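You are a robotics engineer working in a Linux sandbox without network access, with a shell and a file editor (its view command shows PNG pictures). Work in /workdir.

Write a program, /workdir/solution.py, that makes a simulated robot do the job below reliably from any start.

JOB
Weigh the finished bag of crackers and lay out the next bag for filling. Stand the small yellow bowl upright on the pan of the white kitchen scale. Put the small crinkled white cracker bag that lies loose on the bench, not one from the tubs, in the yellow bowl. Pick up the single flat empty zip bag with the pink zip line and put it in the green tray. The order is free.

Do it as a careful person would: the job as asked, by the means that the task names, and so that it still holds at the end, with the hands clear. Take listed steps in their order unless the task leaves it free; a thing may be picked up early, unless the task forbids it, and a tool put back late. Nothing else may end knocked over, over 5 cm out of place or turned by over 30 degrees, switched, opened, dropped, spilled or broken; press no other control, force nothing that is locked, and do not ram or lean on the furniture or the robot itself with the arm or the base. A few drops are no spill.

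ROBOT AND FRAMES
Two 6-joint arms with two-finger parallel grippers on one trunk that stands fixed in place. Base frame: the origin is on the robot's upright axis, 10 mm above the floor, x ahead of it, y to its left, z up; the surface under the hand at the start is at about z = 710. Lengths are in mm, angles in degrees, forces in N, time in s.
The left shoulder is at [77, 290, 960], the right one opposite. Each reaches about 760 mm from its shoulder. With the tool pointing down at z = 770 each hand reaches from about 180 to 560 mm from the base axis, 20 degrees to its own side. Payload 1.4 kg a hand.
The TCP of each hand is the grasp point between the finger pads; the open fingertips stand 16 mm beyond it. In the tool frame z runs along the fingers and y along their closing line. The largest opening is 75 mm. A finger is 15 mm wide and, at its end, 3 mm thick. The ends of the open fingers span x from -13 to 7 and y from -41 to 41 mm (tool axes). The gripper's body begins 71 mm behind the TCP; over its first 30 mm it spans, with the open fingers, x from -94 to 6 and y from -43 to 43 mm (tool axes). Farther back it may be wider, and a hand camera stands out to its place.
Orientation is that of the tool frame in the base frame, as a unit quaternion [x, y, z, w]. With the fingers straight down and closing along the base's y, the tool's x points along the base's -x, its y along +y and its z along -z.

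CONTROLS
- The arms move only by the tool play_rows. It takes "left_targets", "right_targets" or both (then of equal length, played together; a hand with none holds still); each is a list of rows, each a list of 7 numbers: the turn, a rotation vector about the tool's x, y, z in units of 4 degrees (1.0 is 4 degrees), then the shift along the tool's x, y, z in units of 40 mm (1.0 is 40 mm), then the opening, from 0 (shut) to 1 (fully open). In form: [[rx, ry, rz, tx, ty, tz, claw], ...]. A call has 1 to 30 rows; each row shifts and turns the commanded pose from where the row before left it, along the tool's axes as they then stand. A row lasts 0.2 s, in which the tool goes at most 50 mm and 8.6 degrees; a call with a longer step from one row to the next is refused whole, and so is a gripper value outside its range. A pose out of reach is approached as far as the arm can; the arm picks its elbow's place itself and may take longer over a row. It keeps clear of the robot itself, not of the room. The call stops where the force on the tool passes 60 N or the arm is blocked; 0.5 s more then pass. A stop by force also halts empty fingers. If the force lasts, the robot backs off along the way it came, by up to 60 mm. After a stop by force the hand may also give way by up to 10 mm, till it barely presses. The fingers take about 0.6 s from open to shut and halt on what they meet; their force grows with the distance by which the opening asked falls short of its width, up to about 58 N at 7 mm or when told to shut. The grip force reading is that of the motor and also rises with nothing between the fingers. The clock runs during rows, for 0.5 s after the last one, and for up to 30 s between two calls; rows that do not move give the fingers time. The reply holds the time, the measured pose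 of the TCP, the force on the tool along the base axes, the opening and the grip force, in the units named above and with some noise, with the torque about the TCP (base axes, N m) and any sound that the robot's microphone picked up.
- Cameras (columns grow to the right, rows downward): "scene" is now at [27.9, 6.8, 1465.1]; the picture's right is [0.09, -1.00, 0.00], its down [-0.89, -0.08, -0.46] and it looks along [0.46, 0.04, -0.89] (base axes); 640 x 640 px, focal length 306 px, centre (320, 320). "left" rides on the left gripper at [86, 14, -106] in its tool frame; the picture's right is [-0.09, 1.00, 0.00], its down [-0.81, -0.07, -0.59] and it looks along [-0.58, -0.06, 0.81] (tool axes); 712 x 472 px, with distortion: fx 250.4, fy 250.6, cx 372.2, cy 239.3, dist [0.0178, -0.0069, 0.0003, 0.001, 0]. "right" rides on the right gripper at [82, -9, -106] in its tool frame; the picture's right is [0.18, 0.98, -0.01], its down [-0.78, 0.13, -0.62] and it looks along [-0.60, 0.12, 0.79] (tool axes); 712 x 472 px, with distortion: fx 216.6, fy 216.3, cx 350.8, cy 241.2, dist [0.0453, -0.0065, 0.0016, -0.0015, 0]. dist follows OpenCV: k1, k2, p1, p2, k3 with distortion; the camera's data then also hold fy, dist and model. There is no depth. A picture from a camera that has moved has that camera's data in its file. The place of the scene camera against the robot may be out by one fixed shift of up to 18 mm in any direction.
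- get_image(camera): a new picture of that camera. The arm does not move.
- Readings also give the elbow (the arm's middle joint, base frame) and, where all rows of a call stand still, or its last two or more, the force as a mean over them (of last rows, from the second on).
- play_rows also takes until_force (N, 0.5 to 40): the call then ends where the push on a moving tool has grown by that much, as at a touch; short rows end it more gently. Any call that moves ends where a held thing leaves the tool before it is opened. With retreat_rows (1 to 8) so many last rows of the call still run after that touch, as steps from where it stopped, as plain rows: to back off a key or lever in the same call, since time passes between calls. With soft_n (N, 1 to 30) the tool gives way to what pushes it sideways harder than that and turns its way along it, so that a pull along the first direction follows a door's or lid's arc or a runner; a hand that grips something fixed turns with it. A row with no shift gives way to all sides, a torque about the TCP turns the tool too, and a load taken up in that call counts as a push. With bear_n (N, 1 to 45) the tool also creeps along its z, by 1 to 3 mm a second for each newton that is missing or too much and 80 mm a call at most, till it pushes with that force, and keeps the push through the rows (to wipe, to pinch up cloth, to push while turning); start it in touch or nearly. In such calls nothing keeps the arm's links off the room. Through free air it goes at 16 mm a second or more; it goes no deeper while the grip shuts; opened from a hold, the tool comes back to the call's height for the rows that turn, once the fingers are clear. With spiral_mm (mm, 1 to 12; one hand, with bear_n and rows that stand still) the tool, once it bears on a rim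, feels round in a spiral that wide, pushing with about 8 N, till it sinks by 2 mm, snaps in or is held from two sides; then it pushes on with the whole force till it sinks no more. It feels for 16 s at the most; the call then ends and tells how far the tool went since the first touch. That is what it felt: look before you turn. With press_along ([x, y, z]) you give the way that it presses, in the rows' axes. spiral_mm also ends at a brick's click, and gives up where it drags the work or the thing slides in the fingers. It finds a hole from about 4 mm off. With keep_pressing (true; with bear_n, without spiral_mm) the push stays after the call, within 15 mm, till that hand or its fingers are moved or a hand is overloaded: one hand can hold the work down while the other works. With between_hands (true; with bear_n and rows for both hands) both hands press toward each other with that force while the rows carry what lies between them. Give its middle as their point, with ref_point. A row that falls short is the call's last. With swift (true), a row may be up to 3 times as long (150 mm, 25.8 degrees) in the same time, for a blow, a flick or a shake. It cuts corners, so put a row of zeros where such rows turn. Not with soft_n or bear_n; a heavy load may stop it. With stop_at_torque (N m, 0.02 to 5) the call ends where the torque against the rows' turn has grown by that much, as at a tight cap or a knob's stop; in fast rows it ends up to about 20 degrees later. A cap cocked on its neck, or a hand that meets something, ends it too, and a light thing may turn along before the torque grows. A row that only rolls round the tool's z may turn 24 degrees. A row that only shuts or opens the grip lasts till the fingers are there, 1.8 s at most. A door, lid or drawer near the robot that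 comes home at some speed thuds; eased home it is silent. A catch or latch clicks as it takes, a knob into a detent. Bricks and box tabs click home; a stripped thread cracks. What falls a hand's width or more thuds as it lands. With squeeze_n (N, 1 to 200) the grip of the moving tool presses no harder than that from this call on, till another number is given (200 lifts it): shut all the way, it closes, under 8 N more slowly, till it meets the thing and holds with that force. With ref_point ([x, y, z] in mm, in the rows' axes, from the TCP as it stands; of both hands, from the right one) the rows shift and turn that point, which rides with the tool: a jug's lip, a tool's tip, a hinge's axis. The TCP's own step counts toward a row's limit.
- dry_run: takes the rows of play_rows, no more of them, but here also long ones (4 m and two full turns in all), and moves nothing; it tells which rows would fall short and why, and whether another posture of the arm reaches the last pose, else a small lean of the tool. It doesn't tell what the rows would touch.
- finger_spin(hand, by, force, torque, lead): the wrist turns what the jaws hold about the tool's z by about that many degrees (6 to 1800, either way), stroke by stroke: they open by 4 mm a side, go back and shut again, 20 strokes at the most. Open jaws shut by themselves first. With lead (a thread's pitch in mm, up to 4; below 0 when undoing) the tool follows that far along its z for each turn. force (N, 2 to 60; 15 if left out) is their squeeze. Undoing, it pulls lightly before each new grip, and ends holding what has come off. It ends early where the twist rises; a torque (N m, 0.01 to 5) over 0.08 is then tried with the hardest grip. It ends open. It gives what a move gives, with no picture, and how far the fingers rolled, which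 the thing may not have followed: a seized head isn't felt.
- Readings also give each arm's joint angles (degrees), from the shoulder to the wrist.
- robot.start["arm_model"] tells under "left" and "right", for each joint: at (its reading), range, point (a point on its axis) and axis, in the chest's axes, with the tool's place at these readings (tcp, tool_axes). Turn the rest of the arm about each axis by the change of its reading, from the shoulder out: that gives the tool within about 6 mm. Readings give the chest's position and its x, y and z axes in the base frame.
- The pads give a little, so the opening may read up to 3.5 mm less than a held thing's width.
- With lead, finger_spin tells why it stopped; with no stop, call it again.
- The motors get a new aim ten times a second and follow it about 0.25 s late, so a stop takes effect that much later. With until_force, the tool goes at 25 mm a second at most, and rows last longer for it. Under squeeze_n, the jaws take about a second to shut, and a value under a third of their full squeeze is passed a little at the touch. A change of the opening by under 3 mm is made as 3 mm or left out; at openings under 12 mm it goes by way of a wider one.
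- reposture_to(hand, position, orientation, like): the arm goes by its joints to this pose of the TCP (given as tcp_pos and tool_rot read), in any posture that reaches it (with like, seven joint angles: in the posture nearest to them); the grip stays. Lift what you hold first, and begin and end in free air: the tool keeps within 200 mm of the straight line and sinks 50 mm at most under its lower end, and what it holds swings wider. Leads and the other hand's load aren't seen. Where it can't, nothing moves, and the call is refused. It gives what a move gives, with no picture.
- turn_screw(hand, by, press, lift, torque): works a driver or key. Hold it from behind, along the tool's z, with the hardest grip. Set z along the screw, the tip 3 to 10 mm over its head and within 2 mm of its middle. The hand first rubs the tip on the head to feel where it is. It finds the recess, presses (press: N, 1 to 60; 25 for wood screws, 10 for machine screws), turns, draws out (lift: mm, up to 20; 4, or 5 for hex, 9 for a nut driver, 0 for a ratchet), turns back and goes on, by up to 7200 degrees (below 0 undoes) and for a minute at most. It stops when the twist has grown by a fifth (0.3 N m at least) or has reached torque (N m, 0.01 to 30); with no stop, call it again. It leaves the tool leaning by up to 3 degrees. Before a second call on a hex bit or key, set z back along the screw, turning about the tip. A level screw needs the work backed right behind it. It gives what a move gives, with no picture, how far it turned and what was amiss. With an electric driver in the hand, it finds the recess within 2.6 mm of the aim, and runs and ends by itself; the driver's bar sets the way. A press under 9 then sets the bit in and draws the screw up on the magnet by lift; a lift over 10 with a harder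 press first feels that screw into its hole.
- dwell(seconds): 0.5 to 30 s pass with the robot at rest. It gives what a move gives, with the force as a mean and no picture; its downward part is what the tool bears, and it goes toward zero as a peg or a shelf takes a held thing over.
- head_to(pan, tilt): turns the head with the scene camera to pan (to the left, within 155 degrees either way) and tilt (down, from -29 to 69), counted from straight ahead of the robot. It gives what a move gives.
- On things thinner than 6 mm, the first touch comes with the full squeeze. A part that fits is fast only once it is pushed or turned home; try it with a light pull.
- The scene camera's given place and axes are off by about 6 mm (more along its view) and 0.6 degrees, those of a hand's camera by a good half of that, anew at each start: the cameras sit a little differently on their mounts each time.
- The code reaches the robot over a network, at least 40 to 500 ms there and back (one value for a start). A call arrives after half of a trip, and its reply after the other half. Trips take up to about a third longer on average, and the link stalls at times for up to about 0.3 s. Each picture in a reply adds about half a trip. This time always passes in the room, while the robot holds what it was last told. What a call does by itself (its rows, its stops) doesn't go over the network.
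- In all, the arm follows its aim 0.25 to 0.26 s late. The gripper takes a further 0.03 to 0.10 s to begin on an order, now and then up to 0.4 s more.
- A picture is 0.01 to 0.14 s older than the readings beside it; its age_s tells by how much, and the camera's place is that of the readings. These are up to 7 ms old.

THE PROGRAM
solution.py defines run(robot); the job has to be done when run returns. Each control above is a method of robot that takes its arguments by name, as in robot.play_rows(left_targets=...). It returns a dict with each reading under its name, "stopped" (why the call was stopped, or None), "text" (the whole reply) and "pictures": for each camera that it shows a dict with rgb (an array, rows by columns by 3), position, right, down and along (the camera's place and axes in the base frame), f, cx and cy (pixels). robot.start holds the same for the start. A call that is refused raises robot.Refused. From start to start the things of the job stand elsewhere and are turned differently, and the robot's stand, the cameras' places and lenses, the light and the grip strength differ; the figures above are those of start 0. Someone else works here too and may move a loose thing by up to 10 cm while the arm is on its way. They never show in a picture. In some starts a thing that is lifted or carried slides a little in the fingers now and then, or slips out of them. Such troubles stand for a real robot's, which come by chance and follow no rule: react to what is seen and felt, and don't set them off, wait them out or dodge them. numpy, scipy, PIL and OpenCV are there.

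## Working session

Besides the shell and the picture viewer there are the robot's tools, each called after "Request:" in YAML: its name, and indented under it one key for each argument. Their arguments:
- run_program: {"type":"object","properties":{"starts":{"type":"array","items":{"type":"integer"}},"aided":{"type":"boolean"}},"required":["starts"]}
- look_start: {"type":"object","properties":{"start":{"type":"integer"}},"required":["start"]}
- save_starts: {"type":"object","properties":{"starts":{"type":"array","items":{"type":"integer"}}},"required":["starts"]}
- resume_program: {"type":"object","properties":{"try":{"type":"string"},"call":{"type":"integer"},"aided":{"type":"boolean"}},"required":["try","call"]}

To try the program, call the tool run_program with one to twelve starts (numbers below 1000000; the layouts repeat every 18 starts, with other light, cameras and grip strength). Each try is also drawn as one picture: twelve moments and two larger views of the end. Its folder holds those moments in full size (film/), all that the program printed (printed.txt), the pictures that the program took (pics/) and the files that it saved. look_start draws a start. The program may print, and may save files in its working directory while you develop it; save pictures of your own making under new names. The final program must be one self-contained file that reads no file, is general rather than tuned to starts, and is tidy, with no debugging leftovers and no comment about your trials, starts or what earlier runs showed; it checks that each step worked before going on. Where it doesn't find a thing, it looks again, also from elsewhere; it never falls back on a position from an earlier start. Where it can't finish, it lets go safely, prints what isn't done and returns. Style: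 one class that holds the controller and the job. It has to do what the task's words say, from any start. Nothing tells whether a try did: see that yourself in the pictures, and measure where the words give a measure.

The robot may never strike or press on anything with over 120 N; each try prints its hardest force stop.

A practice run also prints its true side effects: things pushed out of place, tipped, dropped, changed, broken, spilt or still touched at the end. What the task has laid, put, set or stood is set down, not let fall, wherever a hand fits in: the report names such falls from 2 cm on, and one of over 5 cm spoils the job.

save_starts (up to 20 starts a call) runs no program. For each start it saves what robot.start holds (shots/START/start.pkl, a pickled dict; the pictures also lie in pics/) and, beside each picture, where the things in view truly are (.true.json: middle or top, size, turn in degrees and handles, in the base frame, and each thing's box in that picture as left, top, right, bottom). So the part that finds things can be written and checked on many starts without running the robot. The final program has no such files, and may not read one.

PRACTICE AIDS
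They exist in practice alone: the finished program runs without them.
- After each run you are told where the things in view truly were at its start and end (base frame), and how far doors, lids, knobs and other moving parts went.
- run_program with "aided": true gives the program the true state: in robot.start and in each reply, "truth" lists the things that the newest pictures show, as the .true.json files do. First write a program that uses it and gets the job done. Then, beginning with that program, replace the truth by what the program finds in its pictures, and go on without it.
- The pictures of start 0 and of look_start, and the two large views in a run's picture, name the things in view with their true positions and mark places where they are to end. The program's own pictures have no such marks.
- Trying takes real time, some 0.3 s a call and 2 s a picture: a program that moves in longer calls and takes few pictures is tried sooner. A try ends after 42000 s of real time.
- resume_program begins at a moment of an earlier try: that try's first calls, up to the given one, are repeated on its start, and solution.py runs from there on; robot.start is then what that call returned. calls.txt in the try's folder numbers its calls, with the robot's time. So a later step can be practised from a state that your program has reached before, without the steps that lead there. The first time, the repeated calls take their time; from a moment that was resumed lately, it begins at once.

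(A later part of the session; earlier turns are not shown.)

Request:
run_program:
  starts: [19,20,21,23,26,28,29,30,32,33,34,35]
  aided: true

```text
start 19: the program ran to its end; ended at 12 s after 10 calls; force stops 0; side effects: none; picture: runs/013_start19/film.png
truly, at the start (base frame, mm): small yellow bowl middle [333.0, 133.0, 745.0], turned -81.0 degrees; kitchen scale pan top [484.0, 245.0, 739.0], turned 38.0 degrees; fresh cracker bag middle [426.0, -34.0, 731.0], turned 12.0 degrees; weighing bowl top [333.0, 133.0, 725.0], turned -81.0 degrees; empty zip bag middle [471.0, -140.0, 722.0], its own corners [[431.0, -180.0, 722.0], [491.0, -193.0, 722.0], [510.0, -103.0, 722.0], [450.0, -90.0, 722.0]], 100% lying open; green tray top [583.0, -327.0, 725.0], turned -49.0 degrees; mixed cracker bag middle [576.0, 110.0, 887.0], turned -125.0 degrees; mixed cracker bag middle [561.0, 35.0, 874.0], turned -89.0 degrees; mixed cracker bag middle [595.0, -21.0, 902.0], turned 12.0 degrees; mixed cracker bag middle [574.0, 92.0, 822.0], turned -132.0 degrees; kitchen scale middle [495.0, 231.0, 730.0], turned 38.0 degrees; mixed cracker bag middle [597.0, 50.0, 919.0], turned 106.0 degrees; mixed cracker bag middle [604.0, -40.0, 862.0], turned 149.0 degrees; mixed cracker bag middle [620.0, 72.0, 910.0], turned -139.0 degrees; mixed cracker bag middle [568.0, 21.0, 824.0], turned -72.0 degrees; mixed cracker bag middle [622.0, 112.0, 861.0], turned -127.0 degrees
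truly, at the end (base frame, mm): small yellow bowl middle [333.0, 133.0, 745.0], turned -81.0 degrees; kitchen scale pan top [484.0, 245.0, 739.0], turned 38.0 degrees; fresh cracker bag middle [426.0, -34.0, 731.0], turned 12.0 degrees; weighing bowl top [333.0, 133.0, 725.0], turned -81.0 degrees; empty zip bag middle [471.0, -140.0, 722.0], its own corners [[431.0, -180.0, 722.0], [491.0, -193.0, 722.0], [510.0, -103.0, 722.0], [450.0, -90.0, 722.0]], 100% lying open; green tray top [583.0, -327.0, 725.0], turned -49.0 degrees; kitchen scale middle [495.0, 231.0, 730.0], turned 38.0 degrees; kitchen scale tare button middle [591.0, 197.0, 741.0], slid to -0.0 (shut 0.0, open 2.0); mixed cracker bag middle [576.0, 110.0, 887.0], turned -125.0 degrees; mixed cracker bag middle [628.0, 142.0, 853.0], turned -171.0 degrees; mixed cracker bag middle [574.0, 92.0, 822.0], turned -132.0 degrees; mixed cracker bag middle [639.0, 140.0, 910.0], turned -158.0 degrees; mixed cracker bag middle [622.0, 112.0, 861.0], turned -127.0 degrees; green tray middle [583.0, -327.0, 744.0], turned -49.0 degrees; mixed cracker bag middle [602.0, 122.0, 771.0], turned -145.0 degrees; mixed cracker bag middle [620.0, 72.0, 910.0], turned -139.0 degrees
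truly, parts that move: kitchen scale tare button slides from 0 (shut) to 2 (open) mm: -0 at the start, -0 to -0 on the way, -0 at the end

start 20: the program ran to its end; ended at 13 s after 10 calls; force stops 0; side effects: none; picture: runs/013_start20/film.png
truly, at the start (base frame, mm): small yellow bowl middle [310.0, 29.0, 744.0], turned 163.0 degrees; kitchen scale pan top [525.0, 189.0, 738.0], turned 38.0 degrees; fresh cracker bag middle [472.0, -84.0, 730.0], turned -138.0 degrees; weighing bowl top [310.0, 29.0, 724.0], turned 163.0 degrees; empty zip bag middle [506.0, -187.0, 720.0], its own corners [[466.0, -228.0, 721.0], [527.0, -239.0, 720.0], [545.0, -149.0, 720.0], [484.0, -137.0, 720.0]], 100% lying open; green tray top [621.0, -372.0, 724.0], turned -48.0 degrees; mixed cracker bag middle [607.0, 65.0, 885.0], turned -124.0 degrees; mixed cracker bag middle [593.0, -10.0, 873.0], turned -88.0 degrees; mixed cracker bag middle [628.0, -65.0, 900.0], turned 13.0 degrees; mixed cracker bag middle [605.0, 47.0, 820.0], turned -131.0 degrees; mixed cracker bag middle [629.0, 5.0, 917.0], turned 107.0 degrees; mixed cracker bag middle [637.0, -84.0, 860.0], turned 150.0 degrees; kitchen scale middle [536.0, 175.0, 729.0], turned 38.0 degrees; mixed cracker bag middle [652.0, 28.0, 908.0], turned -138.0 degrees; hanging edge of the table cloth middle [472.0, -335.0, 662.0], its own corners [[323.0, -175.0, 500.0], [628.0, -507.0, 674.0], [629.0, -507.0, 700.0], [315.0, -163.0, 700.0]], 37% lying open; mixed cracker bag middle [669.0, 96.0, 908.0], turned -157.0 degrees
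truly, at the end (base frame, mm): small yellow bowl middle [310.0, 29.0, 744.0], turned 163.0 degrees; kitchen scale pan top [525.0, 189.0, 738.0], turned 38.0 degrees; fresh cracker bag middle [472.0, -84.0, 730.0], turned -138.0 degrees; weighing bowl top [310.0, 29.0, 724.0], turned 163.0 degrees; empty zip bag middle [506.0, -187.0, 720.0], its own corners [[466.0, -228.0, 721.0], [527.0, -239.0, 720.0], [545.0, -149.0, 720.0], [484.0, -137.0, 720.0]], 100% lying open; green tray top [621.0, -372.0, 724.0], turned -48.0 degrees; kitchen scale middle [536.0, 175.0, 729.0], turned 38.0 degrees; mixed cracker bag middle [607.0, 65.0, 885.0], turned -124.0 degrees; mixed cracker bag middle [659.0, 98.0, 851.0], turned -171.0 degrees; kitchen scale tare button middle [632.0, 142.0, 739.0], slid to -0.0 (shut 0.0, open 2.0); mixed cracker bag middle [669.0, 96.0, 908.0], turned -157.0 degrees; mixed cracker bag middle [605.0, 47.0, 820.0], turned -131.0 degrees; mixed cracker bag middle [653.0, 68.0, 860.0], turned -126.0 degrees; mixed cracker bag middle [633.0, 77.0, 769.0], turned -145.0 degrees; mixed cracker bag middle [652.0, 28.0, 908.0], turned -138.0 degrees; mixed cracker bag middle [657.0, 40.0, 840.0], turned 130.0 degrees
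truly, parts that move: kitchen scale tare button slides from 0 (shut) to 2 (open) mm: -0 at the start, -0 to -0 on the way, -0 at the end

start 21: the program ran to its end; ended at 14 s after 10 calls; force stops 0; side effects: none; picture: runs/013_start21/film.png
truly, at the start (base frame, mm): small yellow bowl middle [220.0, 85.0, 752.0], turned -30.0 degrees; kitchen scale pan top [496.0, 254.0, 746.0], turned 47.0 degrees; fresh cracker bag middle [424.0, -23.0, 738.0], turned 15.0 degrees; weighing bowl top [220.0, 85.0, 732.0], turned -30.0 degrees; empty zip bag middle [488.0, -121.0, 729.0], its own corners [[451.0, -164.0, 729.0], [512.0, -172.0, 728.0], [525.0, -81.0, 729.0], [464.0, -73.0, 729.0]], 100% lying open; green tray top [609.0, -290.0, 732.0], turned 130.0 degrees; mixed cracker bag middle [579.0, 136.0, 894.0], turned -122.0 degrees; mixed cracker bag middle [567.0, 60.0, 881.0], turned -85.0 degrees; mixed cracker bag middle [603.0, 77.0, 926.0], turned 109.0 degrees; mixed cracker bag middle [625.0, 101.0, 916.0], turned -136.0 degrees; mixed cracker bag middle [577.0, 118.0, 829.0], turned -129.0 degrees; mixed cracker bag middle [605.0, 6.0, 908.0], turned 15.0 degrees; mixed cracker bag middle [625.0, 141.0, 868.0], turned -124.0 degrees; mixed cracker bag middle [575.0, 47.0, 831.0], turned -69.0 degrees; mixed cracker bag middle [640.0, 169.0, 917.0], turned -155.0 degrees; kitchen scale middle [510.0, 241.0, 737.0], turned 47.0 degrees
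truly, at the end (base frame, mm): small yellow bowl middle [220.0, 85.0, 752.0], turned -30.0 degrees; kitchen scale pan top [496.0, 254.0, 746.0], turned 47.0 degrees; fresh cracker bag middle [424.0, -23.0, 738.0], turned 15.0 degrees; weighing bowl top [220.0, 85.0, 732.0], turned -30.0 degrees; empty zip bag middle [488.0, -121.0, 729.0], its own corners [[451.0, -164.0, 729.0], [512.0, -172.0, 728.0], [525.0, -81.0, 729.0], [464.0, -73.0, 729.0]], 100% lying open; green tray top [609.0, -290.0, 732.0], turned 130.0 degrees; kitchen scale middle [510.0, 241.0, 737.0], turned 47.0 degrees; mixed cracker bag middle [579.0, 136.0, 894.0], turned -122.0 degrees; mixed cracker bag middle [629.0, 170.0, 859.0], turned -168.0 degrees; kitchen scale tare button middle [610.0, 223.0, 747.0], slid to -0.0 (shut 0.0, open 2.0); mixed cracker bag middle [577.0, 118.0, 829.0], turned -129.0 degrees; mixed cracker bag middle [640.0, 169.0, 917.0], turned -155.0 degrees; mixed cracker bag middle [625.0, 141.0, 868.0], turned -124.0 degrees; mixed cracker bag middle [604.0, 149.0, 778.0], turned -142.0 degrees; mixed cracker bag middle [630.0, 113.0, 849.0], turned 132.0 degrees; mixed cracker bag middle [625.0, 101.0, 916.0], turned -136.0 degrees
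truly, parts that move: kitchen scale tare button slides from 0 (shut) to 2 (open) mm: -0 at the start, -0 to -0 on the way, -0 at the end

start 23: the program ran to its end; ended at 12 s after 10 calls; force stops 0; side effects: none; picture: runs/013_start23/film.png
truly, at the start (base frame, mm): small yellow bowl middle [348.0, 199.0, 751.0], turned -146.0 degrees; kitchen scale pan top [537.0, 271.0, 745.0], turned 45.0 degrees; fresh cracker bag middle [406.0, -12.0, 737.0], turned -91.0 degrees; weighing bowl top [348.0, 199.0, 731.0], turned -146.0 degrees; empty zip bag middle [509.0, -96.0, 728.0], its own corners [[468.0, -135.0, 728.0], [528.0, -149.0, 728.0], [548.0, -59.0, 728.0], [488.0, -46.0, 728.0]], 100% lying open; green tray top [619.0, -284.0, 731.0], turned -49.0 degrees; mixed cracker bag middle [617.0, 153.0, 893.0], turned -125.0 degrees; mixed cracker bag middle [600.0, 79.0, 880.0], turned -89.0 degrees; hanging edge of the table cloth middle [471.0, -243.0, 670.0], its own corners [[326.0, -78.0, 508.0], [622.0, -419.0, 682.0], [623.0, -419.0, 708.0], [318.0, -66.0, 708.0]], 37% lying open; mixed cracker bag middle [634.0, 22.0, 908.0], turned 11.0 degrees; mixed cracker bag middle [637.0, 93.0, 925.0], turned 105.0 degrees; mixed cracker bag middle [642.0, 3.0, 868.0], turned 149.0 degrees; mixed cracker bag middle [614.0, 136.0, 828.0], turned -132.0 degrees; mixed cracker bag middle [660.0, 115.0, 916.0], turned -139.0 degrees; kitchen scale middle [550.0, 258.0, 736.0], turned 45.0 degrees; mixed cracker bag middle [663.0, 155.0, 867.0], turned -128.0 degrees
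truly, at the end (base frame, mm): small yellow bowl middle [348.0, 199.0, 751.0], turned -146.0 degrees; kitchen scale pan top [537.0, 271.0, 745.0], turned 45.0 degrees; fresh cracker bag middle [406.0, -12.0, 737.0], turned -91.0 degrees; weighing bowl top [348.0, 199.0, 731.0], turned -146.0 degrees; empty zip bag middle [509.0, -96.0, 728.0], its own corners [[468.0, -135.0, 728.0], [528.0, -149.0, 728.0], [548.0, -59.0, 728.0], [488.0, -46.0, 728.0]], 100% lying open; green tray top [619.0, -284.0, 731.0], turned -49.0 degrees; kitchen scale middle [550.0, 258.0, 736.0], turned 45.0 degrees; mixed cracker bag middle [617.0, 153.0, 893.0], turned -125.0 degrees; mixed cracker bag middle [669.0, 184.0, 859.0], turned -172.0 degrees; kitchen scale tare button middle [650.0, 236.0, 747.0], slid to -0.0 (shut 0.0, open 2.0); mixed cracker bag middle [614.0, 136.0, 828.0], turned -132.0 degrees; mixed cracker bag middle [680.0, 183.0, 916.0], turned -159.0 degrees; mixed cracker bag middle [663.0, 155.0, 867.0], turned -128.0 degrees; mixed cracker bag middle [643.0, 165.0, 777.0], turned -146.0 degrees; mixed cracker bag middle [660.0, 115.0, 916.0], turned -139.0 degrees; mixed cracker bag middle [666.0, 127.0, 848.0], turned 128.0 degrees
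truly, parts that move: kitchen scale tare button slides from 0 (shut) to 2 (open) mm: -0 at the start, -0 to -0 on the way, -0 at the end

start 26: the program ran to its end; ended at 16 s after 10 calls; force stops 0; side effects: none; picture: runs/013_start26/film.png
truly, at the start (base frame, mm): small yellow bowl middle [308.0, 131.0, 743.0], turned 148.0 degrees; kitchen scale pan top [549.0, 262.0, 737.0], turned 48.0 degrees; fresh cracker bag middle [388.0, -46.0, 729.0], turned 118.0 degrees; weighing bowl top [308.0, 131.0, 723.0], turned 148.0 degrees; empty zip bag middle [528.0, -129.0, 720.0], its own corners [[487.0, -168.0, 720.0], [546.0, -182.0, 720.0], [568.0, -93.0, 719.0], [508.0, -79.0, 719.0]], 100% lying open; green tray top [634.0, -319.0, 723.0], turned -50.0 degrees; mixed cracker bag middle [641.0, 118.0, 885.0], turned -127.0 degrees; kitchen scale middle [562.0, 250.0, 728.0], turned 48.0 degrees; mixed cracker bag middle [623.0, 44.0, 872.0], turned -90.0 degrees; mixed cracker bag middle [638.0, 101.0, 820.0], turned -133.0 degrees; mixed cracker bag middle [660.0, 57.0, 917.0], turned 104.0 degrees; mixed cracker bag middle [684.0, 79.0, 907.0], turned -141.0 degrees; mixed cracker bag middle [704.0, 146.0, 907.0], turned -160.0 degrees; mixed cracker bag middle [694.0, 148.0, 850.0], turned -173.0 degrees; mixed cracker bag middle [656.0, -13.0, 899.0], turned 10.0 degrees; hanging edge of the table cloth middle [487.0, -275.0, 661.0], its own corners [[346.0, -108.0, 500.0], [636.0, -455.0, 673.0], [636.0, -454.0, 699.0], [338.0, -96.0, 699.0]], 37% lying open
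truly, at the end (base frame, mm): small yellow bowl middle [308.0, 131.0, 743.0], turned 148.0 degrees; kitchen scale pan top [549.0, 262.0, 737.0], turned 48.0 degrees; fresh cracker bag middle [388.0, -46.0, 729.0], turned 118.0 degrees; weighing bowl top [308.0, 131.0, 723.0], turned 148.0 degrees; empty zip bag middle [528.0, -129.0, 720.0], its own corners [[487.0, -168.0, 720.0], [546.0, -182.0, 720.0], [568.0, -93.0, 719.0], [508.0, -79.0, 719.0]], 100% lying open; green tray top [634.0, -319.0, 723.0], turned -50.0 degrees; kitchen scale middle [562.0, 250.0, 728.0], turned 48.0 degrees; kitchen scale tare button middle [662.0, 232.0, 738.0], slid to -0.0 (shut 0.0, open 2.0); mixed cracker bag middle [641.0, 118.0, 885.0], turned -127.0 degrees; mixed cracker bag middle [694.0, 148.0, 850.0], turned -173.0 degrees; mixed cracker bag middle [638.0, 101.0, 820.0], turned -133.0 degrees; mixed cracker bag middle [704.0, 146.0, 907.0], turned -160.0 degrees; mixed cracker bag middle [667.0, 129.0, 769.0], turned -147.0 degrees; green tray middle [634.0, -319.0, 741.0], turned -50.0 degrees; mixed cracker bag middle [684.0, 79.0, 907.0], turned -141.0 degrees; mixed cracker bag middle [690.0, 91.0, 839.0], turned 127.0 degrees
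truly, parts that move: kitchen scale tare button slides from 0 (shut) to 2 (open) mm: -0 at the start, -0 to -0 on the way, -0 at the end

start 28: the program ran to its end; ended at 12 s after 10 calls; force stops 0; side effects: none; picture: runs/013_start28/film.png
truly, at the start (base frame, mm): small yellow bowl middle [295.0, 88.0, 747.0], turned -117.0 degrees; kitchen scale pan top [491.0, 217.0, 741.0], turned 28.0 degrees; fresh cracker bag middle [356.0, -87.0, 733.0], turned 53.0 degrees; weighing bowl top [295.0, 88.0, 727.0], turned -117.0 degrees; empty zip bag middle [475.0, -150.0, 723.0], its own corners [[436.0, -191.0, 724.0], [497.0, -203.0, 724.0], [514.0, -112.0, 723.0], [453.0, -101.0, 723.0]], 100% lying open; green tray top [620.0, -367.0, 727.0], turned 142.0 degrees; mixed cracker bag middle [579.0, 102.0, 888.0], turned -125.0 degrees; mixed cracker bag middle [564.0, 27.0, 876.0], turned -88.0 degrees; kitchen scale middle [499.0, 201.0, 732.0], turned 28.0 degrees; mixed cracker bag middle [576.0, 84.0, 823.0], turned -131.0 degrees; mixed cracker bag middle [600.0, 42.0, 920.0], turned 106.0 degrees; mixed cracker bag middle [598.0, -29.0, 903.0], turned 12.0 degrees; mixed cracker bag middle [570.0, 13.0, 825.0], turned -72.0 degrees; mixed cracker bag middle [623.0, 64.0, 911.0], turned -139.0 degrees; mixed cracker bag middle [607.0, -48.0, 863.0], turned 150.0 degrees; hanging edge of the table cloth middle [438.0, -296.0, 665.0], its own corners [[292.0, -134.0, 503.0], [593.0, -471.0, 677.0], [593.0, -470.0, 703.0], [283.0, -122.0, 703.0]], 37% lying open
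truly, at the end (base frame, mm): small yellow bowl middle [295.0, 88.0, 747.0], turned -117.0 degrees; kitchen scale pan top [491.0, 217.0, 741.0], turned 28.0 degrees; fresh cracker bag middle [356.0, -87.0, 733.0], turned 53.0 degrees; weighing bowl top [295.0, 88.0, 727.0], turned -117.0 degrees; empty zip bag middle [475.0, -150.0, 723.0], its own corners [[436.0, -191.0, 724.0], [497.0, -203.0, 724.0], [514.0, -112.0, 723.0], [453.0, -101.0, 723.0]], 100% lying open; green tray top [620.0, -367.0, 727.0], turned 142.0 degrees; kitchen scale middle [499.0, 201.0, 732.0], turned 28.0 degrees; mixed cracker bag middle [579.0, 102.0, 888.0], turned -125.0 degrees; mixed cracker bag middle [631.0, 134.0, 854.0], turned -171.0 degrees; kitchen scale tare button middle [588.0, 151.0, 742.0], slid to -0.0 (shut 0.0, open 2.0); mixed cracker bag middle [576.0, 84.0, 823.0], turned -131.0 degrees; mixed cracker bag middle [641.0, 132.0, 911.0], turned -158.0 degrees; mixed cracker bag middle [625.0, 105.0, 863.0], turned -127.0 degrees; mixed cracker bag middle [605.0, 114.0, 772.0], turned -145.0 degrees; mixed cracker bag middle [623.0, 64.0, 911.0], turned -139.0 degrees; mixed cracker bag middle [629.0, 76.0, 843.0], turned 129.0 degrees
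truly, parts that move: kitchen scale tare button slides from 0 (shut) to 2 (open) mm: -0 at the start, -0 to -0 on the way, -0 at the end

start 29: the program ran to its end; ended at 12 s after 10 calls; force stops 0; side effects: none; picture: runs/013_start29/film.png
truly, at the start (base frame, mm): small yellow bowl middle [313.0, 162.0, 742.0], turned 155.0 degrees; kitchen scale pan top [472.0, 290.0, 737.0], turned 56.0 degrees; fresh cracker bag middle [432.0, -1.0, 728.0], turned 55.0 degrees; weighing bowl top [313.0, 162.0, 723.0], turned 155.0 degrees; empty zip bag middle [521.0, -95.0, 719.0], its own corners [[486.0, -140.0, 719.0], [547.0, -145.0, 719.0], [556.0, -54.0, 719.0], [494.0, -49.0, 719.0]], 100% lying open; green tray top [655.0, -267.0, 723.0], turned -42.0 degrees; mixed cracker bag middle [595.0, 166.0, 884.0], turned -118.0 degrees; mixed cracker bag middle [589.0, 90.0, 871.0], turned -82.0 degrees; kitchen scale middle [487.0, 280.0, 728.0], turned 56.0 degrees; mixed cracker bag middle [623.0, 109.0, 916.0], turned 113.0 degrees; mixed cracker bag middle [595.0, 148.0, 819.0], turned -125.0 degrees; mixed cracker bag middle [643.0, 134.0, 907.0], turned -132.0 degrees; mixed cracker bag middle [597.0, 77.0, 821.0], turned -65.0 degrees; mixed cracker bag middle [630.0, 38.0, 899.0], turned 19.0 degrees; mixed cracker bag middle [640.0, 174.0, 858.0], turned -120.0 degrees; mixed cracker bag middle [654.0, 203.0, 907.0], turned -151.0 degrees
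truly, at the end (base frame, mm): small yellow bowl middle [313.0, 162.0, 742.0], turned 155.0 degrees; kitchen scale pan top [472.0, 290.0, 737.0], turned 56.0 degrees; fresh cracker bag middle [432.0, -1.0, 728.0], turned 55.0 degrees; weighing bowl top [313.0, 162.0, 723.0], turned 155.0 degrees; empty zip bag middle [521.0, -95.0, 719.0], its own corners [[486.0, -140.0, 719.0], [547.0, -145.0, 719.0], [556.0, -54.0, 719.0], [494.0, -49.0, 719.0]], 100% lying open; green tray top [655.0, -267.0, 723.0], turned -42.0 degrees; kitchen scale middle [487.0, 280.0, 728.0], turned 56.0 degrees; kitchen scale tare button middle [589.0, 278.0, 738.0], slid to -0.0 (shut 0.0, open 2.0); mixed cracker bag middle [595.0, 166.0, 884.0], turned -118.0 degrees; mixed cracker bag middle [643.0, 204.0, 850.0], turned -164.0 degrees; mixed cracker bag middle [595.0, 148.0, 819.0], turned -125.0 degrees; mixed cracker bag middle [654.0, 203.0, 907.0], turned -151.0 degrees; mixed cracker bag middle [640.0, 174.0, 858.0], turned -120.0 degrees; mixed cracker bag middle [619.0, 181.0, 768.0], turned -138.0 degrees; green tray middle [655.0, -267.0, 741.0], turned -42.0 degrees; mixed cracker bag middle [643.0, 134.0, 907.0], turned -132.0 degrees
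truly, parts that move: kitchen scale tare button slides from 0 (shut) to 2 (open) mm: -0 at the start, -0 to -0 on the way, -0 at the end

start 30: the program ran to its end; ended at 15 s after 10 calls; force stops 0; side effects: none; picture: runs/013_start30/film.png
truly, at the start (base frame, mm): small yellow bowl middle [314.0, 118.0, 749.0], turned 149.0 degrees; kitchen scale pan top [450.0, 267.0, 743.0], turned 58.0 degrees; fresh cracker bag middle [380.0, -84.0, 735.0], turned -77.0 degrees; weighing bowl top [314.0, 118.0, 729.0], turned 149.0 degrees; empty zip bag middle [491.0, -121.0, 725.0], its own corners [[456.0, -166.0, 725.0], [517.0, -172.0, 725.0], [526.0, -80.0, 725.0], [464.0, -74.0, 725.0]], 100% lying open; green tray top [599.0, -245.0, 729.0], turned 127.0 degrees; mixed cracker bag middle [570.0, 139.0, 890.0], turned -119.0 degrees; kitchen scale middle [465.0, 258.0, 734.0], turned 58.0 degrees; mixed cracker bag middle [562.0, 63.0, 878.0], turned -83.0 degrees; mixed cracker bag middle [569.0, 122.0, 825.0], turned -126.0 degrees; mixed cracker bag middle [596.0, 82.0, 922.0], turned 112.0 degrees; mixed cracker bag middle [617.0, 106.0, 913.0], turned -133.0 degrees; mixed cracker bag middle [615.0, 147.0, 865.0], turned -121.0 degrees; mixed cracker bag middle [629.0, 176.0, 913.0], turned -153.0 degrees; mixed cracker bag middle [619.0, 176.0, 856.0], turned -166.0 degrees; mixed cracker bag middle [570.0, 50.0, 827.0], turned -66.0 degrees
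truly, at the end (base frame, mm): small yellow bowl middle [314.0, 118.0, 749.0], turned 149.0 degrees; kitchen scale pan top [450.0, 267.0, 743.0], turned 58.0 degrees; fresh cracker bag middle [380.0, -84.0, 735.0], turned -77.0 degrees; weighing bowl top [314.0, 118.0, 729.0], turned 149.0 degrees; empty zip bag middle [491.0, -121.0, 725.0], its own corners [[456.0, -166.0, 725.0], [517.0, -172.0, 725.0], [526.0, -80.0, 725.0], [464.0, -74.0, 725.0]], 100% lying open; green tray top [599.0, -245.0, 729.0], turned 127.0 degrees; kitchen scale middle [465.0, 258.0, 734.0], turned 58.0 degrees; kitchen scale tare button middle [567.0, 259.0, 744.0], slid to -0.0 (shut 0.0, open 2.0); mixed cracker bag middle [570.0, 139.0, 890.0], turned -119.0 degrees; mixed cracker bag middle [619.0, 176.0, 856.0], turned -166.0 degrees; mixed cracker bag middle [569.0, 122.0, 825.0], turned -126.0 degrees; mixed cracker bag middle [629.0, 176.0, 913.0], turned -153.0 degrees; mixed cracker bag middle [615.0, 147.0, 865.0], turned -121.0 degrees; green tray middle [599.0, -245.0, 748.0], turned 127.0 degrees; mixed cracker bag middle [595.0, 154.0, 774.0], turned -140.0 degrees; mixed cracker bag middle [617.0, 106.0, 913.0], turned -133.0 degrees
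truly, parts that move: kitchen scale tare button slides from 0 (shut) to 2 (open) mm: -0 at the start, -0 to -0 on the way, -0 at the end

start 32: the program ran to its end; ended at 12 s after 10 calls; force stops 0; side effects: none; picture: runs/013_start32/film.png
truly, at the start (base frame, mm): small yellow bowl middle [285.0, 122.0, 749.0], turned 92.0 degrees; kitchen scale pan top [476.0, 223.0, 743.0], turned 42.0 degrees; fresh cracker bag middle [412.0, -30.0, 735.0], turned -79.0 degrees; weighing bowl top [285.0, 122.0, 729.0], turned 92.0 degrees; empty zip bag middle [449.0, -155.0, 726.0], its own corners [[411.0, -197.0, 726.0], [472.0, -207.0, 726.0], [487.0, -116.0, 725.0], [426.0, -106.0, 725.0]], 100% lying open; green tray top [618.0, -393.0, 729.0], turned -33.0 degrees; mixed cracker bag middle [549.0, 99.0, 891.0], turned -124.0 degrees; mixed cracker bag middle [535.0, 24.0, 878.0], turned -87.0 degrees; mixed cracker bag middle [547.0, 81.0, 826.0], turned -131.0 degrees; mixed cracker bag middle [571.0, 39.0, 923.0], turned 107.0 degrees; mixed cracker bag middle [594.0, 62.0, 913.0], turned -138.0 degrees; kitchen scale middle [488.0, 209.0, 734.0], turned 42.0 degrees; mixed cracker bag middle [595.0, 102.0, 865.0], turned -126.0 degrees; mixed cracker bag middle [542.0, 10.0, 828.0], turned -71.0 degrees; mixed cracker bag middle [611.0, 130.0, 913.0], turned -157.0 degrees; mixed cracker bag middle [570.0, -32.0, 905.0], turned 13.0 degrees
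truly, at the end (base frame, mm): small yellow bowl middle [285.0, 122.0, 749.0], turned 92.0 degrees; kitchen scale pan top [476.0, 223.0, 743.0], turned 42.0 degrees; fresh cracker bag middle [412.0, -30.0, 735.0], turned -79.0 degrees; weighing bowl top [285.0, 122.0, 729.0], turned 92.0 degrees; empty zip bag middle [449.0, -155.0, 726.0], its own corners [[411.0, -197.0, 726.0], [472.0, -207.0, 726.0], [487.0, -116.0, 725.0], [426.0, -106.0, 725.0]], 100% lying open; green tray top [618.0, -393.0, 729.0], turned -33.0 degrees; kitchen scale middle [488.0, 209.0, 734.0], turned 42.0 degrees; mixed cracker bag middle [549.0, 99.0, 891.0], turned -124.0 degrees; mixed cracker bag middle [600.0, 132.0, 856.0], turned -170.0 degrees; kitchen scale tare button middle [586.0, 182.0, 744.0], slid to -0.0 (shut 0.0, open 2.0); mixed cracker bag middle [611.0, 130.0, 913.0], turned -157.0 degrees; mixed cracker bag middle [595.0, 102.0, 865.0], turned -126.0 degrees; mixed cracker bag middle [547.0, 81.0, 826.0], turned -131.0 degrees; mixed cracker bag middle [575.0, 111.0, 775.0], turned -144.0 degrees; mixed cracker bag middle [599.0, 74.0, 845.0], turned 130.0 degrees; mixed cracker bag middle [594.0, 62.0, 913.0], turned -138.0 degrees
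truly, parts that move: kitchen scale tare button slides from 0 (shut) to 2 (open) mm: -0 at the start, -0 to -0 on the way, -0 at the end

start 33: the program ran to its end; ended at 11 s after 10 calls; force stops 0; side effects: none; picture: runs/013_start33/film.png
truly, at the start (base frame, mm): small yellow bowl middle [260.0, 149.0, 744.0], turned -38.0 degrees; kitchen scale pan top [482.0, 215.0, 738.0], turned 42.0 degrees; fresh cracker bag middle [329.0, -102.0, 730.0], turned 176.0 degrees; weighing bowl top [260.0, 149.0, 724.0], turned -38.0 degrees; empty zip bag middle [445.0, -149.0, 721.0], its own corners [[403.0, -187.0, 721.0], [463.0, -203.0, 721.0], [486.0, -114.0, 721.0], [426.0, -98.0, 721.0]], 100% lying open; green tray top [549.0, -341.0, 724.0], turned -51.0 degrees; mixed cracker bag middle [561.0, 96.0, 886.0], turned -127.0 degrees; mixed cracker bag middle [543.0, 22.0, 873.0], turned -91.0 degrees; mixed cracker bag middle [580.0, 35.0, 918.0], turned 103.0 degrees; mixed cracker bag middle [575.0, -35.0, 900.0], turned 9.0 degrees; mixed cracker bag middle [558.0, 79.0, 821.0], turned -134.0 degrees; mixed cracker bag middle [582.0, -55.0, 861.0], turned 147.0 degrees; mixed cracker bag middle [604.0, 57.0, 909.0], turned -141.0 degrees; kitchen scale middle [494.0, 201.0, 729.0], turned 42.0 degrees; mixed cracker bag middle [609.0, 22.0, 869.0], turned -163.0 degrees; mixed cracker bag middle [614.0, 53.0, 889.0], turned 101.0 degrees
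truly, at the end (base frame, mm): small yellow bowl middle [260.0, 149.0, 744.0], turned -38.0 degrees; kitchen scale pan top [482.0, 215.0, 738.0], turned 42.0 degrees; fresh cracker bag middle [329.0, -102.0, 730.0], turned 176.0 degrees; weighing bowl top [260.0, 149.0, 724.0], turned -38.0 degrees; empty zip bag middle [445.0, -149.0, 721.0], its own corners [[403.0, -187.0, 721.0], [463.0, -203.0, 721.0], [486.0, -114.0, 721.0], [426.0, -98.0, 721.0]], 100% lying open; green tray top [549.0, -341.0, 724.0], turned -51.0 degrees; kitchen scale middle [494.0, 201.0, 729.0], turned 42.0 degrees; mixed cracker bag middle [561.0, 96.0, 886.0], turned -127.0 degrees; mixed cracker bag middle [615.0, 126.0, 851.0], turned -174.0 degrees; kitchen scale tare button middle [592.0, 173.0, 739.0], slid to -0.0 (shut 0.0, open 2.0); mixed cracker bag middle [558.0, 79.0, 821.0], turned -134.0 degrees; mixed cracker bag middle [625.0, 124.0, 909.0], turned -161.0 degrees; mixed cracker bag middle [608.0, 97.0, 860.0], turned -129.0 degrees; mixed cracker bag middle [588.0, 107.0, 770.0], turned -148.0 degrees; green tray middle [549.0, -341.0, 743.0], turned -51.0 degrees; mixed cracker bag middle [604.0, 57.0, 909.0], turned -141.0 degrees
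truly, parts that move: kitchen scale tare button slides from 0 (shut) to 2 (open) mm: -0 at the start, -0 to -0 on the way, -0 at the end

start 34: the program ran to its end; ended at 11 s after 10 calls; force stops 0; side effects: none; picture: runs/013_start34/film.png
truly, at the start (base frame, mm): small yellow bowl middle [297.0, 102.0, 744.0], turned 142.0 degrees; kitchen scale pan top [529.0, 255.0, 738.0], turned 41.0 degrees; fresh cracker bag middle [401.0, -77.0, 730.0], turned 131.0 degrees; weighing bowl top [297.0, 102.0, 724.0], turned 142.0 degrees; empty zip bag middle [520.0, -157.0, 721.0], its own corners [[482.0, -199.0, 721.0], [543.0, -209.0, 721.0], [558.0, -118.0, 721.0], [496.0, -108.0, 721.0]], 100% lying open; green tray top [670.0, -363.0, 724.0], turned -35.0 degrees; mixed cracker bag middle [618.0, 97.0, 886.0], turned -124.0 degrees; hanging edge of the table cloth middle [486.0, -303.0, 663.0], its own corners [[336.0, -144.0, 501.0], [644.0, -475.0, 674.0], [644.0, -474.0, 700.0], [328.0, -132.0, 700.0]], 37% lying open; mixed cracker bag middle [605.0, 22.0, 873.0], turned -87.0 degrees; mixed cracker bag middle [641.0, -33.0, 900.0], turned 13.0 degrees; mixed cracker bag middle [641.0, 38.0, 918.0], turned 107.0 degrees; mixed cracker bag middle [617.0, 80.0, 821.0], turned -130.0 degrees; mixed cracker bag middle [649.0, -52.0, 861.0], turned 151.0 degrees; mixed cracker bag middle [663.0, 61.0, 908.0], turned -137.0 degrees; mixed cracker bag middle [612.0, 9.0, 823.0], turned -71.0 degrees; kitchen scale middle [540.0, 241.0, 729.0], turned 41.0 degrees
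truly, at the end (base frame, mm): small yellow bowl middle [297.0, 102.0, 744.0], turned 142.0 degrees; kitchen scale pan top [529.0, 255.0, 738.0], turned 41.0 degrees; fresh cracker bag middle [401.0, -77.0, 730.0], turned 131.0 degrees; weighing bowl top [297.0, 102.0, 724.0], turned 142.0 degrees; empty zip bag middle [520.0, -157.0, 721.0], its own corners [[482.0, -199.0, 721.0], [543.0, -209.0, 721.0], [558.0, -118.0, 721.0], [496.0, -108.0, 721.0]], 100% lying open; green tray top [670.0, -363.0, 724.0], turned -35.0 degrees; kitchen scale middle [540.0, 241.0, 729.0], turned 41.0 degrees; kitchen scale tare button middle [638.0, 211.0, 739.0], slid to -0.0 (shut 0.0, open 2.0); mixed cracker bag middle [618.0, 97.0, 886.0], turned -124.0 degrees; mixed cracker bag middle [670.0, 130.0, 851.0], turned -170.0 degrees; mixed cracker bag middle [680.0, 129.0, 908.0], turned -157.0 degrees; mixed cracker bag middle [665.0, 101.0, 860.0], turned -126.0 degrees; mixed cracker bag middle [617.0, 80.0, 821.0], turned -130.0 degrees; mixed cracker bag middle [644.0, 110.0, 770.0], turned -144.0 degrees; mixed cracker bag middle [663.0, 61.0, 908.0], turned -137.0 degrees; mixed cracker bag middle [669.0, 73.0, 841.0], turned 130.0 degrees
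truly, parts that move: kitchen scale tare button slides from 0 (shut) to 2 (open) mm: -0 at the start, -0 to -0 on the way, -0 at the end

start 35: the program ran to its end; ended at 12 s after 10 calls; force stops 0; side effects: none; picture: runs/013_start35/film.png
truly, at the start (base frame, mm): small yellow bowl middle [281.0, 170.0, 735.0], turned -48.0 degrees; kitchen scale pan top [495.0, 281.0, 729.0], turned 62.0 degrees; fresh cracker bag middle [394.0, -33.0, 721.0], turned 42.0 degrees; weighing bowl top [281.0, 170.0, 715.0], turned -48.0 degrees; empty zip bag middle [507.0, -81.0, 712.0], its own corners [[472.0, -126.0, 712.0], [533.0, -131.0, 711.0], [541.0, -40.0, 711.0], [480.0, -35.0, 711.0]], 100% lying open; green tray top [628.0, -255.0, 715.0], turned -44.0 degrees; mixed cracker bag middle [589.0, 178.0, 877.0], turned -120.0 degrees; mixed cracker bag middle [580.0, 103.0, 864.0], turned -83.0 degrees; mixed cracker bag middle [615.0, 120.0, 908.0], turned 111.0 degrees; mixed cracker bag middle [588.0, 161.0, 812.0], turned -126.0 degrees; mixed cracker bag middle [636.0, 145.0, 899.0], turned -134.0 degrees; mixed cracker bag middle [588.0, 89.0, 813.0], turned -67.0 degrees; kitchen scale middle [510.0, 272.0, 720.0], turned 62.0 degrees; mixed cracker bag middle [635.0, 185.0, 851.0], turned -122.0 degrees; mixed cracker bag middle [620.0, 50.0, 891.0], turned 17.0 degrees; mixed cracker bag middle [649.0, 214.0, 899.0], turned -153.0 degrees
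truly, at the end (base frame, mm): small yellow bowl middle [281.0, 170.0, 735.0], turned -48.0 degrees; kitchen scale pan top [495.0, 281.0, 729.0], turned 62.0 degrees; fresh cracker bag middle [394.0, -33.0, 721.0], turned 42.0 degrees; weighing bowl top [281.0, 170.0, 715.0], turned -48.0 degrees; empty zip bag middle [507.0, -81.0, 712.0], its own corners [[472.0, -126.0, 712.0], [533.0, -131.0, 711.0], [541.0, -40.0, 711.0], [480.0, -35.0, 711.0]], 100% lying open; green tray top [628.0, -255.0, 715.0], turned -44.0 degrees; kitchen scale middle [510.0, 272.0, 720.0], turned 62.0 degrees; mixed cracker bag middle [589.0, 178.0, 877.0], turned -120.0 degrees; kitchen scale tare button middle [612.0, 280.0, 730.0], slid to -0.0 (shut 0.0, open 2.0); mixed cracker bag middle [638.0, 215.0, 842.0], turned -166.0 degrees; mixed cracker bag middle [588.0, 161.0, 812.0], turned -126.0 degrees; mixed cracker bag middle [649.0, 214.0, 899.0], turned -153.0 degrees; mixed cracker bag middle [635.0, 185.0, 851.0], turned -122.0 degrees; mixed cracker bag middle [614.0, 193.0, 761.0], turned -140.0 degrees; mixed cracker bag middle [636.0, 145.0, 899.0], turned -134.0 degrees; mixed cracker bag middle [641.0, 157.0, 831.0], turned 134.0 degrees
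truly, parts that move: kitchen scale tare button slides from 0 (shut) to 2 (open) mm: -0 at the start, -0 to -0 on the way, -0 at the end
```

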